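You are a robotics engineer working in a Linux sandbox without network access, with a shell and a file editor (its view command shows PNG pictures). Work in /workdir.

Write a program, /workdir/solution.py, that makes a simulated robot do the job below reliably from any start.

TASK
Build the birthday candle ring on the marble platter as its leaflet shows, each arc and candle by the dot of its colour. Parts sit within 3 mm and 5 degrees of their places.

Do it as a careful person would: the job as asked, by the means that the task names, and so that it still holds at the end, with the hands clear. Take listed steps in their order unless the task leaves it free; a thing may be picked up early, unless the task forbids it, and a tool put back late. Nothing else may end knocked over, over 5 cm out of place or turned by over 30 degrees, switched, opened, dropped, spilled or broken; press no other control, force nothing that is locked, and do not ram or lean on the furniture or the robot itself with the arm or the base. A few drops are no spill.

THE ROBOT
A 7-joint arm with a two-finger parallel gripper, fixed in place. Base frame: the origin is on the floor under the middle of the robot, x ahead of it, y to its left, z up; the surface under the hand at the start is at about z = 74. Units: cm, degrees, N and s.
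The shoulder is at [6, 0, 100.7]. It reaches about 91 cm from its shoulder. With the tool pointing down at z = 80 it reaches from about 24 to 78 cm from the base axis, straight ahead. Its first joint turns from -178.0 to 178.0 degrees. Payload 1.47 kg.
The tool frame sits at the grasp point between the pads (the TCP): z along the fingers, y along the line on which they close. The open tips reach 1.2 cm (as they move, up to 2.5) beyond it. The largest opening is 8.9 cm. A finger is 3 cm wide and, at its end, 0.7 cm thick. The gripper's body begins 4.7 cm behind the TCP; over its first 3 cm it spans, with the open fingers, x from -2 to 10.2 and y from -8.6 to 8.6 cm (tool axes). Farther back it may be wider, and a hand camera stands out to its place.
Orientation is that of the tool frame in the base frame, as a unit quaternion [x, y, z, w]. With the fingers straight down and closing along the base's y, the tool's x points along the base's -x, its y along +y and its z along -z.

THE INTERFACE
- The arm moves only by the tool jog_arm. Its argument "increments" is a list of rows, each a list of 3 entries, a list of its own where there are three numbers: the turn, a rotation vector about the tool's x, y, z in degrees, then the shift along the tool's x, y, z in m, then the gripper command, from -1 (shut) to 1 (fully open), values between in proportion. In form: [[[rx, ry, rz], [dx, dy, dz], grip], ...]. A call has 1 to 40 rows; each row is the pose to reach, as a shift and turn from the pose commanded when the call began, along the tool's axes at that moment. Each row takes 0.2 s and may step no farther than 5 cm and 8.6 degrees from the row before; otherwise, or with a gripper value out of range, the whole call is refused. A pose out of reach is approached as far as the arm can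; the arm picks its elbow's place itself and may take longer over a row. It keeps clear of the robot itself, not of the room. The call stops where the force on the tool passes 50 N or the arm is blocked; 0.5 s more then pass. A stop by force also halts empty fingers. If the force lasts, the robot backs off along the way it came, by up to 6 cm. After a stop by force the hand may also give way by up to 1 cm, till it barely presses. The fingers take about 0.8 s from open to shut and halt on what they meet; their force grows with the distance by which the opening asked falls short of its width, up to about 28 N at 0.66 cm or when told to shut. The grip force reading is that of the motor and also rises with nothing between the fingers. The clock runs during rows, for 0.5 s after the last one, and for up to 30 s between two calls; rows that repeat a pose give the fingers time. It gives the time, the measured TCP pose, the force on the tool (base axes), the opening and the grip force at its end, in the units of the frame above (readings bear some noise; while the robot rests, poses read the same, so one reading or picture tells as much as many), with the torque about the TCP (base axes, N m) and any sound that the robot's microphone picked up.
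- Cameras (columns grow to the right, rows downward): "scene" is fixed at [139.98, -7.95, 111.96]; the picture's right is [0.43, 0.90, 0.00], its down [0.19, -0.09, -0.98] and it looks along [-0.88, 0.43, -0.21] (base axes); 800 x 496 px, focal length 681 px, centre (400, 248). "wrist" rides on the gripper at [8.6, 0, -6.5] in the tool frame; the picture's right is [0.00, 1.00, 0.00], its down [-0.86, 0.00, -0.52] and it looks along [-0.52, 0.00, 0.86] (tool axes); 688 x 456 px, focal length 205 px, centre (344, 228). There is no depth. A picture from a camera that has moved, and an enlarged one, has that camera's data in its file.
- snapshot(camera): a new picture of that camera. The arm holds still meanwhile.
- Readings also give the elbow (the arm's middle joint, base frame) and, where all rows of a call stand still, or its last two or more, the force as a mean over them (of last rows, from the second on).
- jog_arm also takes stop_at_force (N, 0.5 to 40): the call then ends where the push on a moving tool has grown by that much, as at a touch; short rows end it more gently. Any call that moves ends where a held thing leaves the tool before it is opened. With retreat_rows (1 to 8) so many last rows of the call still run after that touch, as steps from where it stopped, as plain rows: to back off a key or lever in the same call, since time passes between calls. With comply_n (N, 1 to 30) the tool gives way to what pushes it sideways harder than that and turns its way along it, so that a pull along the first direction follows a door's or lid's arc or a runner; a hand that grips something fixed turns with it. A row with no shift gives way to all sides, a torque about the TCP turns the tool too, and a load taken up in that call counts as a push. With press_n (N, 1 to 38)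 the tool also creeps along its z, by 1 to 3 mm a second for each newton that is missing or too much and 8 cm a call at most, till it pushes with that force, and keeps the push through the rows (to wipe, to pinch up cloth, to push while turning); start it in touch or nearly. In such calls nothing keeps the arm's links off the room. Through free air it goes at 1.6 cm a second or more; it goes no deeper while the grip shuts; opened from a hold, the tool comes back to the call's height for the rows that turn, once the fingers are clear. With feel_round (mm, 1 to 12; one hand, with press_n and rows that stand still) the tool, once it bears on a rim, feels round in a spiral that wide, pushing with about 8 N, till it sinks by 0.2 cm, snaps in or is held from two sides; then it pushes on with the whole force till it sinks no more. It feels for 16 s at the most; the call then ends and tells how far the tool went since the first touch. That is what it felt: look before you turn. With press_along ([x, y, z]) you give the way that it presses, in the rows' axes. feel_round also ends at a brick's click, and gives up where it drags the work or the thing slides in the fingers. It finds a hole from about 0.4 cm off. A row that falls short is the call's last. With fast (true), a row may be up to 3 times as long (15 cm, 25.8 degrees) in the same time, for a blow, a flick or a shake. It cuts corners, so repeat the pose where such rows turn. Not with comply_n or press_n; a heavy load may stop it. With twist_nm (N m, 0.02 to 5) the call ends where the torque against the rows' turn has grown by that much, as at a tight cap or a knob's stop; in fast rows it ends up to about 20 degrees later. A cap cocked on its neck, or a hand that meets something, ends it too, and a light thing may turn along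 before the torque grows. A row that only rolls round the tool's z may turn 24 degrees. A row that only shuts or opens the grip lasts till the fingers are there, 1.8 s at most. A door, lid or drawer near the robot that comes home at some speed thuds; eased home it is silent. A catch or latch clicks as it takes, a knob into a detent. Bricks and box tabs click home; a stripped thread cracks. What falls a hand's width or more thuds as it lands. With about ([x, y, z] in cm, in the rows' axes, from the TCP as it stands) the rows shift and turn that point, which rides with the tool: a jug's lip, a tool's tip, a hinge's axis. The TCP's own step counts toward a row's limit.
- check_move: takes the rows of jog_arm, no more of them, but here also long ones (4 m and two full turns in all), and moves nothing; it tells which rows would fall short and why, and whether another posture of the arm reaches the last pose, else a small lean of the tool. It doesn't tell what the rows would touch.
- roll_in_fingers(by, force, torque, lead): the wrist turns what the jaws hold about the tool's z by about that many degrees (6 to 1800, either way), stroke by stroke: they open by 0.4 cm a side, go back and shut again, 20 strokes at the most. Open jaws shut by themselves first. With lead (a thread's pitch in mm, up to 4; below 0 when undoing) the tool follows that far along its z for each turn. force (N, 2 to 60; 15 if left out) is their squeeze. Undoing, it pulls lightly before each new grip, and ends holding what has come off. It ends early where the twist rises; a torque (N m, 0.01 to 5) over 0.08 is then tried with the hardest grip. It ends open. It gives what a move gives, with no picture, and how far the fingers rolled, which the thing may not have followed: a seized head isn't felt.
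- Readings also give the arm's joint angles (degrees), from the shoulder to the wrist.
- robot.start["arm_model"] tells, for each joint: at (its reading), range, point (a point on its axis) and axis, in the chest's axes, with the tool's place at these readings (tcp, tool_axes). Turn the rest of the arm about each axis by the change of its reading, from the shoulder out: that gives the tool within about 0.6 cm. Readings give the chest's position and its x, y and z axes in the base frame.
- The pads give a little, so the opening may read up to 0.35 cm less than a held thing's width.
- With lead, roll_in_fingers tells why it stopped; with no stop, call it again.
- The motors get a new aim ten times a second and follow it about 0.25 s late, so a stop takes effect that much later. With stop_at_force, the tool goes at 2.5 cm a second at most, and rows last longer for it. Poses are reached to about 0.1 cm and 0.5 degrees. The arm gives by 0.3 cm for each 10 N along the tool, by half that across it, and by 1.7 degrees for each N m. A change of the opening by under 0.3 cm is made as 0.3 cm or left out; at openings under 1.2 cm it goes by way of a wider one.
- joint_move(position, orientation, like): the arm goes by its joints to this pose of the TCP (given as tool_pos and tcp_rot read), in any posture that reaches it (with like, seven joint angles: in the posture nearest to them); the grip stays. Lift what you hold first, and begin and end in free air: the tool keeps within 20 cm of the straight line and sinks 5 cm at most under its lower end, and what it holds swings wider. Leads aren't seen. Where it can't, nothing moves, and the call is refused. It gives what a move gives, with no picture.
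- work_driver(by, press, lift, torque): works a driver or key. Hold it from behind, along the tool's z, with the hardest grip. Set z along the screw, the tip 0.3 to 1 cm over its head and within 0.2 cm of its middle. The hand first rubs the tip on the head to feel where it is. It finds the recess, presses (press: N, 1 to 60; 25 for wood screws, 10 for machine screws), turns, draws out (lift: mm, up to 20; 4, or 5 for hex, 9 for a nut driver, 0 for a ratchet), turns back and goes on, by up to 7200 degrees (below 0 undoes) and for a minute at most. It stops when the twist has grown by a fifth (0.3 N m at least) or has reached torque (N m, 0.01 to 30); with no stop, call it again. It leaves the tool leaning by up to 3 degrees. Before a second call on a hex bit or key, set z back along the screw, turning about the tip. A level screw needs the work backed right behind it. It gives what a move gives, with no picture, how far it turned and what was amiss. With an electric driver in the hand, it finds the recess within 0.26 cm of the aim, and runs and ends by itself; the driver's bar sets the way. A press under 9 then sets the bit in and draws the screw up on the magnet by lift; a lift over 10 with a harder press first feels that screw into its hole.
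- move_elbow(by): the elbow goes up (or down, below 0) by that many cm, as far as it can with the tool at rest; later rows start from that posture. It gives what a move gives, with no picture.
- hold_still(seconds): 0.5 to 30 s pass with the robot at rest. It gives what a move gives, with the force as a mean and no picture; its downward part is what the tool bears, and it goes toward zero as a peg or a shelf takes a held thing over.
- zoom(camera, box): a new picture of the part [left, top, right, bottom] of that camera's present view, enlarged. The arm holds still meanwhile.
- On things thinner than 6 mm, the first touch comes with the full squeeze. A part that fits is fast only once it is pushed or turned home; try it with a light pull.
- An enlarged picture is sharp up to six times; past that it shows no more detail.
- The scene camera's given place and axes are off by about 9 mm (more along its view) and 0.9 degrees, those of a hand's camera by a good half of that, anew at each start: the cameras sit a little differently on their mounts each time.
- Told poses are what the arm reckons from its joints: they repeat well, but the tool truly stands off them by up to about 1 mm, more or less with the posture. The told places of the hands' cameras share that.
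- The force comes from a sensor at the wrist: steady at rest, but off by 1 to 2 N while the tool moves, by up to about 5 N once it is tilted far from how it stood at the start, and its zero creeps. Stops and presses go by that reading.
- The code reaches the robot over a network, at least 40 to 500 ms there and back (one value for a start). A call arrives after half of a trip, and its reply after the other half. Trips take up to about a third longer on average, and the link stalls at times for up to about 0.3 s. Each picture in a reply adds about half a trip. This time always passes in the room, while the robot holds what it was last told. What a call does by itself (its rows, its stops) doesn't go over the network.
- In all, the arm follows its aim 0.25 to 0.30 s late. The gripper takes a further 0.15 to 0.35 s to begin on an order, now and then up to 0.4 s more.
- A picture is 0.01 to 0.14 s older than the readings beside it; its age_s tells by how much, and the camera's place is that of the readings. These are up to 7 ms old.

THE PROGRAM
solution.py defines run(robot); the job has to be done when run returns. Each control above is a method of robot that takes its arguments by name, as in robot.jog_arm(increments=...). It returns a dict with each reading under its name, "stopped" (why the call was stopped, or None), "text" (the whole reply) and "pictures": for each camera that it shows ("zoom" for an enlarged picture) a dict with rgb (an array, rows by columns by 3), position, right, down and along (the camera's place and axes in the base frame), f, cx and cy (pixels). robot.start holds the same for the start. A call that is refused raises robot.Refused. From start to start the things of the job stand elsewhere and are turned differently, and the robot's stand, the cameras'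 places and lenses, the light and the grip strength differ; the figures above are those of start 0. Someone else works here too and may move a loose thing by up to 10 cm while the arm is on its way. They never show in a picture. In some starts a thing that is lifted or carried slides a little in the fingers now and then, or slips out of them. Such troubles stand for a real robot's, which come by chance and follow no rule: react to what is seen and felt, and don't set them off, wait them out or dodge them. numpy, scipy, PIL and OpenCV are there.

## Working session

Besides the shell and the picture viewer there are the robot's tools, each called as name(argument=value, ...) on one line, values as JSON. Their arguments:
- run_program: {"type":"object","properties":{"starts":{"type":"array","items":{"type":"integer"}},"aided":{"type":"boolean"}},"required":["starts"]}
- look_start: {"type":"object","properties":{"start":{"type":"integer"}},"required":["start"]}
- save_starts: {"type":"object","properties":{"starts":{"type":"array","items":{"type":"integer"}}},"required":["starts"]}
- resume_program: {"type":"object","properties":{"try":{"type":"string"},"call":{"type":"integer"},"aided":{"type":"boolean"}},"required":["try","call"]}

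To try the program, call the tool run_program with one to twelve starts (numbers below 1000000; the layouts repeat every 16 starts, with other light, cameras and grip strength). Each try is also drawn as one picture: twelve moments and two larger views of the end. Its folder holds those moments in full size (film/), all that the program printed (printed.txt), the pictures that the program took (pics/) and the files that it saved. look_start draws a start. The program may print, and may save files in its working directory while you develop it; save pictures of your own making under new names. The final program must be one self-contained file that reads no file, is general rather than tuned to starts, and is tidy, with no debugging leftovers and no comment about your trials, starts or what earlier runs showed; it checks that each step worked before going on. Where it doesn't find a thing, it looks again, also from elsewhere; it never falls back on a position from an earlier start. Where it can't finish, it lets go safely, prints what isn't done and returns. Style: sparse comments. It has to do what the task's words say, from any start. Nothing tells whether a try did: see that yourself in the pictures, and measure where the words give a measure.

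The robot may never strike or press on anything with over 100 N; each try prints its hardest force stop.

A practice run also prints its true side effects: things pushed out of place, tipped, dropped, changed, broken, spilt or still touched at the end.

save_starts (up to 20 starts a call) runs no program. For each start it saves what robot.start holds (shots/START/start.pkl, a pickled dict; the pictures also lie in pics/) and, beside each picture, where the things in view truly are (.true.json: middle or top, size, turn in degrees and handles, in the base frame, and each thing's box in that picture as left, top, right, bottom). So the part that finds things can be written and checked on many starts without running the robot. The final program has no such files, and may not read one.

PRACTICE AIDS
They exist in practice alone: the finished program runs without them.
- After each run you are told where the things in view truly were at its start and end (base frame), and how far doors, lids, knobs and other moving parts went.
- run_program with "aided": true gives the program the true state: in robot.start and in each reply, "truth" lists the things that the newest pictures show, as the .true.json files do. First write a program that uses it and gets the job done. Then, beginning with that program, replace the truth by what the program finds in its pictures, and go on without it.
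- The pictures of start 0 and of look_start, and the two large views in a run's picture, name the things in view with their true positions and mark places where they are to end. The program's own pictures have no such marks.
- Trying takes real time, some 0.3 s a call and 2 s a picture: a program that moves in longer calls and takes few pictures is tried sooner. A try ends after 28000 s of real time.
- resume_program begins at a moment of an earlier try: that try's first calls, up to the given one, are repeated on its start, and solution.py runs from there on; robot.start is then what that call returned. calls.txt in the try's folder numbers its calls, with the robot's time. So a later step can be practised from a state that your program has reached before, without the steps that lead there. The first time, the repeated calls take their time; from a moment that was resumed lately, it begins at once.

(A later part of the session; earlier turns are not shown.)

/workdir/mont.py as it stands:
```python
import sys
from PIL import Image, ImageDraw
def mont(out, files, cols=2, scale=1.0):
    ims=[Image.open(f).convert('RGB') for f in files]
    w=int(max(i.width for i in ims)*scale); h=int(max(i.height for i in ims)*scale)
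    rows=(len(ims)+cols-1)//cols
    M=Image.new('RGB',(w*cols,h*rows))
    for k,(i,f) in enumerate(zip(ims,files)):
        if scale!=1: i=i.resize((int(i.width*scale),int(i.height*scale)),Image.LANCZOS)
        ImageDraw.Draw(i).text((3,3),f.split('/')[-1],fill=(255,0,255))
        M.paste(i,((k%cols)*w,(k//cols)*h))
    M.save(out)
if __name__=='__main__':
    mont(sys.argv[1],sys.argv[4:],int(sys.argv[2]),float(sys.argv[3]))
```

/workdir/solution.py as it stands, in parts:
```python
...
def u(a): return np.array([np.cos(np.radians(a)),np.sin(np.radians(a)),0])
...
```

View /workdir/v/a.png

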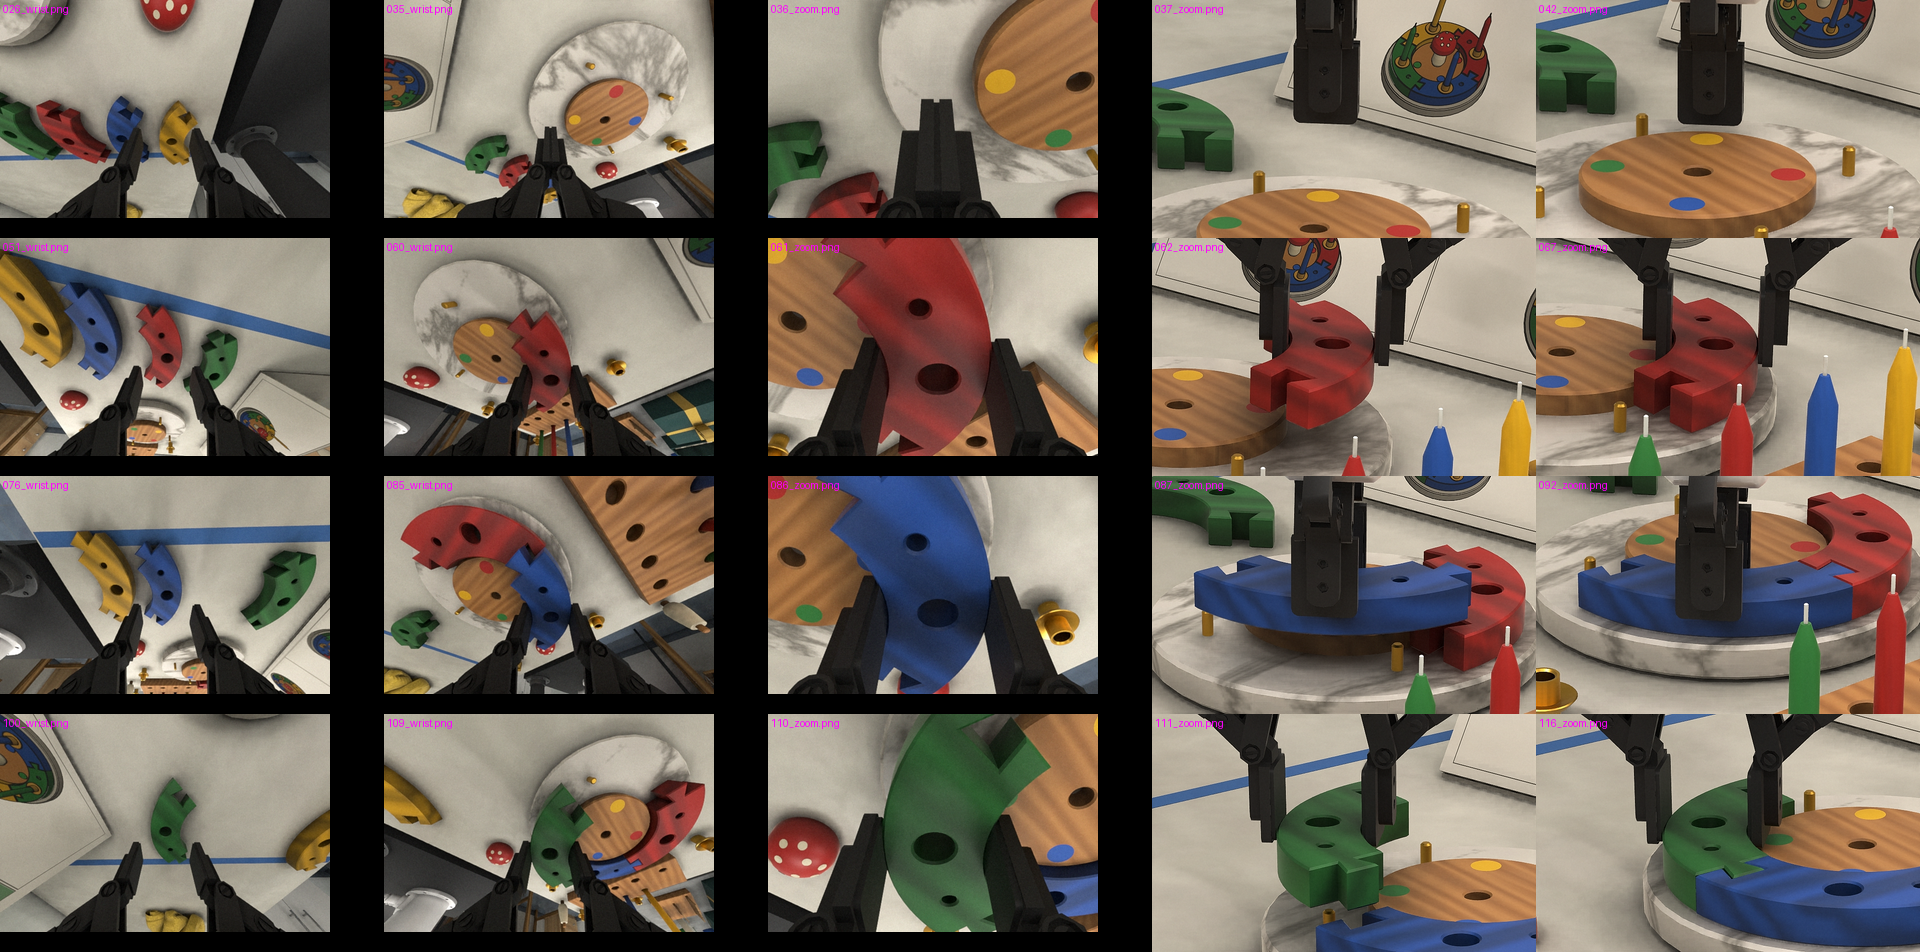

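```bash
cd /workdir; R=runs/004_start3/pics; python3 mont.py v/a.png 5 0.48 $R/{124,131,134,140,146,154,161,163,170,175,183,190,192,199,204,212,218,227,233,237}_*.png; grep -v '^look' runs/004_start3/printed.txt | sed -E 's/\] \[[^]]*\] gap/] gap/; s/\[[-0-9., ]{35,}\]//; s/: the force on.*got//' | grep -v '^stopped\|^chest' | grep -A3 INSERT | grep ^go | awk 'NR%3!=1' | cut -c1-140
```

```text
go [12.01 54.68 79.38] err [-0.    0.03  0.02] gap 0.0 21.2 F [0.2, 0.0, 0.5] None  None 61.2
go [12.01 54.68 79.38] err [-0.    0.03  0.04] gap 0.0 21.0 F [0.2, -0.1, 0.2] [0.26, -0.02, 0.31]  None 62.8
go [22.77 54.67 79.38] err [0.   0.07 0.27] gap 4.35 25.2 F [0.0, -1.2, 4.4] None  None 96.9
go [22.77 54.67 79.38] err [0.   0.08 0.27] gap 4.35 25.6 F [0.1, -0.4, 4.0] [0.2, -0.57, 3.87]  None 98.4
go [22.77 43.87 79.38] err [-0.01  0.06  0.28] gap 4.35 25.7 F [-0.5, -1.0, 4.2] None  None 132.8
go [22.77 43.87 79.38] err [-0.01  0.06  0.28] gap 4.35 25.6 F [-0.9, -1.1, 4.3] [-0.73, -1.21, 4.43]  None 134.4
go [12.   43.94 79.38] err [0.02 0.07 0.34] gap 4.35 26.1 F [-0.1, -0.7, 0.6] None  stopped in row 22 168.7
go [12.02 44.01 79.72] err [0.   0.01 0.  ] gap 4.35 25.5 F [0.0, -0.2, 0.5] [0.0, -0.35, 0.67]  None 170.2
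go [17.37 49.3  79.63] err [-0.04  0.02  0.16] gap 2.73 25.1 F [0.0, -1.5, 4.1] None  None 216.3
go [17.37 49.3  79.63] err [-0.04  0.04  0.16] gap 2.73 26.1 F [0.1, -1.2, 3.9] [-0.06, -1.38, 4.02]  None 217.9
go [17.41 49.32 83.32] err [0.04 0.02 0.17] gap 4.92 25.5 F [-0.6, -1.2, 4.3] None  None 260.9
go [17.41 49.32 83.32] err [0.04 0.03 0.17] gap 4.92 26.1 F [-0.5, -1.2, 4.3] [-0.48, -1.24, 4.21]  None 262.5
go [22.9  54.6  80.86] err [0.03 0.02 0.15] gap 1.6 25.8 F [-0.7, -1.3, 3.4] None  None 305.3
go [22.9  54.6  80.86] err [0.03 0.02 0.15] gap 1.6 25.9 F [-0.5, -1.1, 3.2] [-0.53, -1.17, 3.45]  None 306.9
go [22.93 54.61 84.35] err [0.06 0.05 0.47] gap 1.2 26.1 F [0.0, -0.4, 1.0] None  stopped in row 24 350.2
go [22.99 54.66 84.82] err [-0.06 -0.08  0.  ] gap 1.2 25.7 F [-0.2, 0.0, 0.4] [-0.05, -0.01, 0.62]  None 351.8
```

View /workdir/v/a.png

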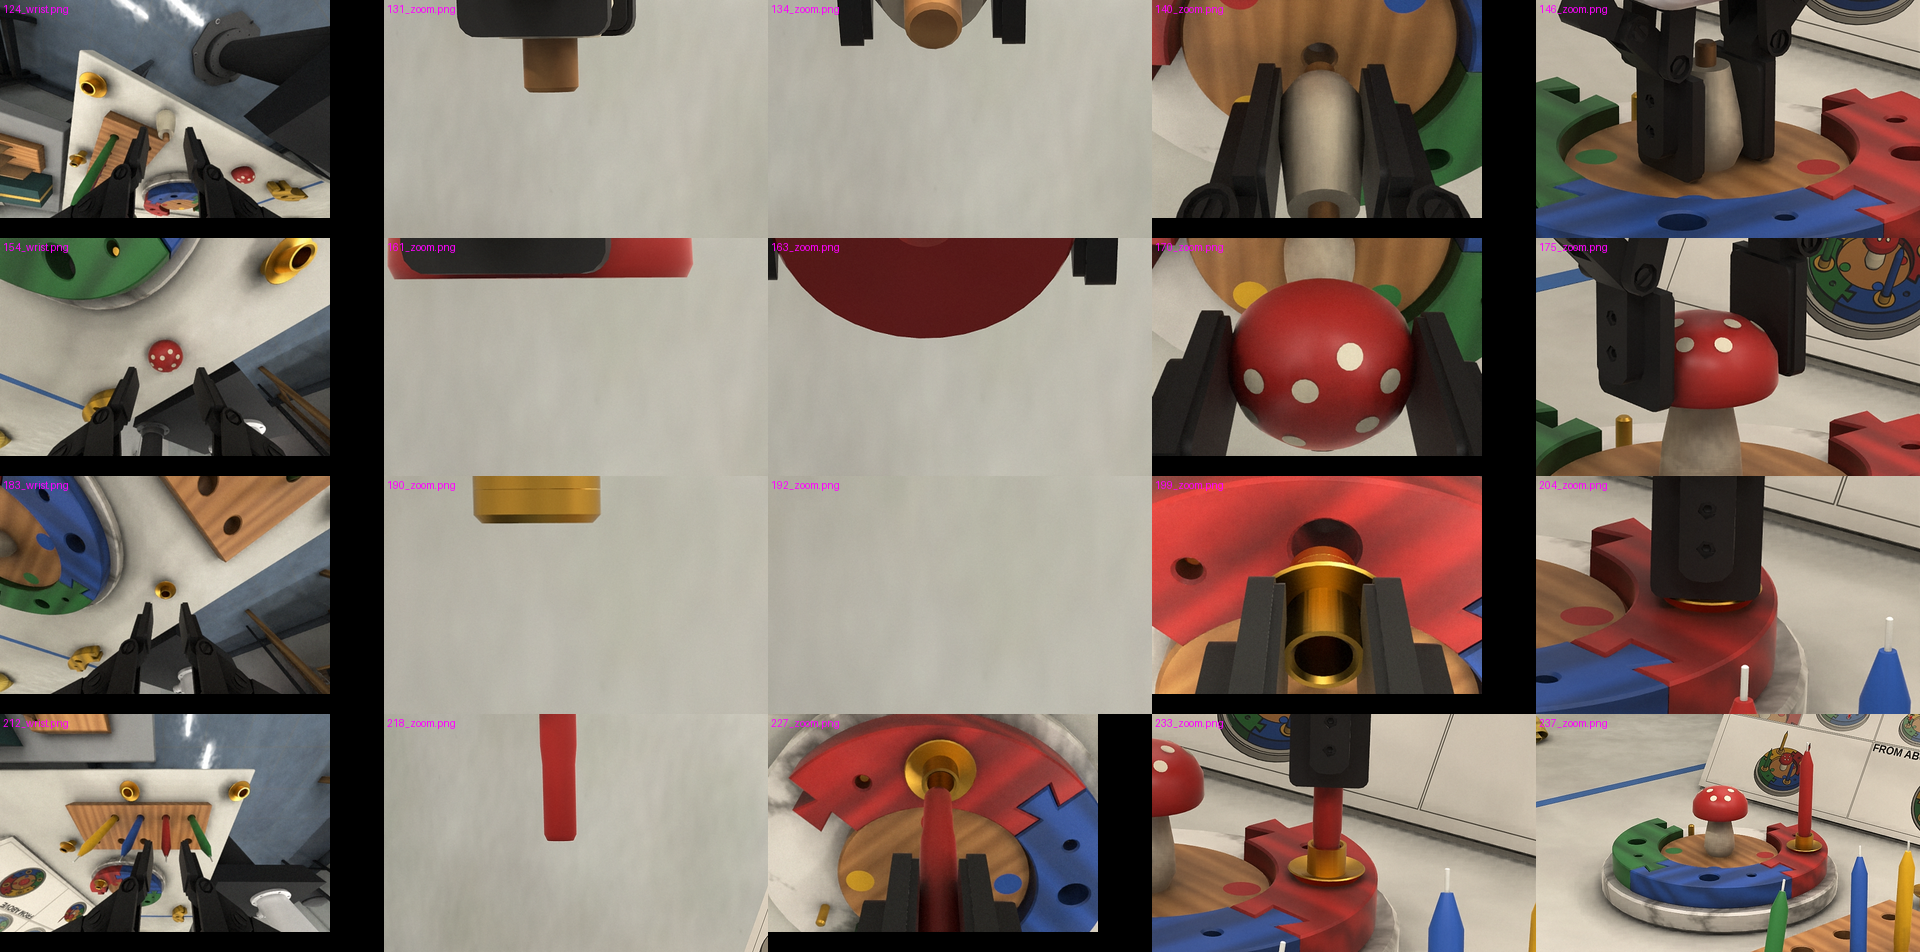

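```bash
cd /workdir
mkdir -p src; cat > src/a_base.py <<'E'
"""Builds the birthday candle ring. Lengths are in cm, angles in degrees, poses are 4x4 matrices."""
import itertools

import cv2
import numpy as np
from scipy import ndimage
from scipy.optimize import least_squares
from scipy.spatial.transform import Rotation

X, Y, Z = np.eye(3)
NOMINAL_TABLE = 74.0
SHOULDER = np.array([6.0, 0.0, 100.7])
FULL_GAP = 8.9
COLOURS = ("yellow", "red", "blue", "green")


class Trouble(Exception):
    """A step that did not work."""


# ---------------------------------------------------------------- geometry

def frame(position=(0, 0, 0), rotation=None):
    pose = np.eye(4)
    pose[:3, 3] = position
    if rotation is not None:
        pose[:3, :3] = rotation
    return pose


def turn(vector):
    return Rotation.from_rotvec(vector, degrees=True).as_matrix()


def turn_vector(pose):
    return Rotation.from_matrix(pose[:3, :3]).as_rotvec(degrees=True)


def inverse(pose):
    return frame(-pose[:3, :3].T @ pose[:3, 3], pose[:3, :3].T)


def apply(pose, points):
    return np.asarray(points) @ pose[:3, :3].T + pose[:3, 3]


def shifted(pose, shift):
    return frame(pose[:3, 3] + shift, pose[:3, :3])


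def norm(vectors):
    return np.linalg.norm(vectors, axis=-1)


def unit(vectors):
    return vectors / np.maximum(norm(vectors), 1e-9)[..., None]


def polar(angle, radius=1.0, z=0.0):
    angle = np.radians(angle)
    return np.stack(np.broadcast_arrays(radius * np.cos(angle), radius * np.sin(angle), z), -1)


def bearing(vector):
    return np.degrees(np.arctan2(vector[1], vector[0]))


def wrap(angle):
    return (angle + 180) % 360 - 180


def angle_between(a, b):
    return np.degrees(np.arctan2(norm(np.cross(a, b)), np.dot(a, b)))


def swing(a, b):
    """The shortest turn, as a vector, that takes direction a to direction b."""
    axis = np.cross(a, b)
    return unit(axis if norm(axis) > 1e-9 else Y) * angle_between(a, b)


def lattice(*axes):
    return np.stack(np.meshgrid(*axes, indexing="ij"), -1).reshape(-1, len(axes))


def spread(reach, step):
    count = int(round(reach / step))
    return np.arange(-count, count + 1) * step


def azimuth(point):
    return bearing(point - SHOULDER)


def pointing_down(heading, lean=0.0):
    """Tool axes with the camera's side towards the heading, leaned about the closing line."""
    return turn(Z * heading) @ np.diag([1.0, -1.0, -1.0]) @ turn(Y * lean)


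def tilt_and_twist(pose):
    """Splits a tool pose into its tilt and the wrist's twist from facing away from the robot."""
    tilt = swing(-Z, pose[:3, 2])
    return tilt, wrap(bearing(turn(-tilt) @ pose[:3, 0]) - azimuth(pose[:3, 3]))


def blend(a, b, share):
    rotation = a[:3, :3] @ turn(share * turn_vector(inverse(a) @ b))
    return frame(a[:3, 3] + share * (b[:3, 3] - a[:3, 3]), rotation)


def straight(a, b, step):
    change = inverse(a) @ b
    count = int(max(norm(change[:3, 3]) / step, norm(turn_vector(change)) / 6)) + 1
    return [blend(a, b, (i + 1) / count) for i in range(count)]


def sweep(a, b, step=3.0):
    """Poses from a to b that twist the wrist the way round which its joint allows."""
    (tilt_a, twist_a), (tilt_b, twist_b) = tilt_and_twist(a), tilt_and_twist(b)
    start, end = twist_a + azimuth(a[:3, 3]), twist_b + azimuth(b[:3, 3])
    shift = b[:3, 3] - a[:3, 3]
    count = int(max(norm(shift) / step, (abs(end - start) + norm(tilt_b - tilt_a)) / 7.5)) + 1
    return [frame(a[:3, 3] + s * shift,
                  turn(tilt_a + s * (tilt_b - tilt_a)) @ pointing_down(start + s * (end - start)))
            for s in np.arange(1, count + 1) / count]


def tip_reach(gap):
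    """How far the fingertips stand beyond the TCP; they ride on links of 5.5 cm."""
    return np.sqrt(5.5 ** 2 - (gap / 2 - 0.894) ** 2) - 3.0


E
cat > src/b_arm.py <<'E'
# ---------------------------------------------------------------- the arm

class Arm:
    """Moves the tool through poses given in the base frame."""

    def __init__(self, robot):
        self.robot = robot
        self.opening = FULL_GAP
        self._read(robot.start)
        self.aim = self.pose

    def _read(self, reply):
        self.reply = reply
        self.pose = frame(reply["tool_pos"], Rotation.from_quat(reply["tcp_rot"]).as_matrix())
        self.gap = reply["finger_gap"]
        self.force = np.array(reply.get("mean force", reply["contact_force"]))

    def _rows(self, poses):
        grip = float(np.clip(2 * self.opening / FULL_GAP - 1, -1, 1))
        steps = [inverse(self.aim) @ pose for pose in poses]
        return [[turn_vector(s).tolist(), (s[:3, 3] / 100).tolist(), grip] for s in steps]

    def follow(self, poses, **options):
        """Goes through the poses and tells whether it got to the last one."""
        for first in range(0, len(poses), 40):
            batch = poses[first:first + 40]
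            self._read(self.robot.jog_arm(increments=self._rows(batch), **options))
            miss = inverse(batch[-1]) @ self.pose
            if self.reply["stopped"] or norm(miss[:3, 3]) > 0.8 or norm(turn_vector(miss)) > 3:
                self.aim = self.pose
                return False
            # Rows count from the commanded pose, which is not told: readings in free air keep it true.
            moved_freely = norm(self.force) < 2 and norm(batch[-1][:3, 3] - self.aim[:3, 3]) > 1
            self.aim = blend(batch[-1], self.pose, 0.4 if moved_freely else 0.0)
        return True

    def line(self, pose, step=2.0, **options):
        return self.follow(straight(self.aim, pose, step), **options)

    def grip(self, opening):
        self.opening = opening
        self.follow([self.aim] * 3)

    def can_follow(self, poses):
        picks = np.unique(np.linspace(0, len(poses) - 1, 40).round().astype(int))
        try:
            reply = self.robot.check_move(increments=self._rows([poses[i] for i in picks]))
        except self.robot.Refused:
            return False
        return not str(reply.get("would fall short", "")).startswith("row")

    def square_up(self):
        """Brings a drifted elbow back over the line from the shoulder to the hand."""
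        joints = self.reply["joint angles"]
        if abs(joints[2]) < 25 and abs(joints[4]) < 45:
            return
        like = [azimuth(self.pose[:3, 3]), 0, 0, 110, 0, 70, -tilt_and_twist(self.pose)[1]]
        try:
            self._read(self.robot.joint_move(position=self.reply["tool_pos"], orientation=self.reply["tcp_rot"],
                                             like=[float(angle) for angle in like]))
        except self.robot.Refused:
            return
        self.aim = self.pose


E
cat src/a_base.py src/b_arm.py > solution.py; cat >> solution.py <<'E'
MOUNT = frame((8.544, -0.047, -6.516), turn(Y * -31.12) @ turn(Z * 90))
def run(robot):
    arm=Arm(robot)
    P=np.array([t for t in robot.start['truth'] if 'platter' in t['name']][0]['centre']); P[2]=77.2
    def go(eye,h,lean):
        R=pointing_down(h,lean); T=frame(eye-R@MOUNT[:3,3],R); path=sweep(arm.aim,T)
        ok=arm.follow(path)
        if not ok: print('FAIL',arm.reply['text'])
        log.write(f"{ok} {np.round(arm.pose[:3,3]-T[:3,3],2)} {np.round(T[:3,3],1)} {arm.reply['joint angles']}\n")
    def zoom(P,rad):
        q=apply(inverse(arm.pose@MOUNT),P); u,v=205.2*q[:2]/q[2]+[344,228]; h=205.2*rad/q[2]*norm(q)/q[2]
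        robot.zoom(camera='wrist',box=[int(x) for x in (max(0,u-h),max(0,v-h),min(688,u+h),min(456,v+h))])
    log=open('log.txt','w')
    az=azimuth(arm.pose[:3,3]); S=SHOULDER*[1,1,0]
    log.write(robot.check_move(increments=[[[0,0,0],[0,0,-.02],1]])['text']+'\n')
    arm.line(shifted(arm.aim,Z*max(0,104-arm.aim[2,3])))
    go(S+polar(az,50,112),az,0); arm.square_up(); log.write(str(arm.reply['joint angles'])+'\n')
    go(S+polar(az,46,114),az,28); robot.snapshot(camera='wrist')
    az=azimuth(P)
    for h,b,up,lean in ((0,0,24,25),(100,8,21,0),(0,18,17,-22),(-100,8,21,0)):
        go(P+polar(az+h,b,up),az+h,lean); zoom(P,9)
    for da,r,h,lean in ((-25,58,-90,20),(0,58,-90,20),(25,58,-90,20),(33,42,0,25),(0,42,0,25),(-33,42,0,25),(-30,60,0,20),(0,60,0,20),(30,60,0,20)):
        go(S+polar(az+da,r,108 if r>50 else 104),az+da+h,lean); robot.snapshot(camera='wrist')
    log.close()
E
```

```text
(no output)
```

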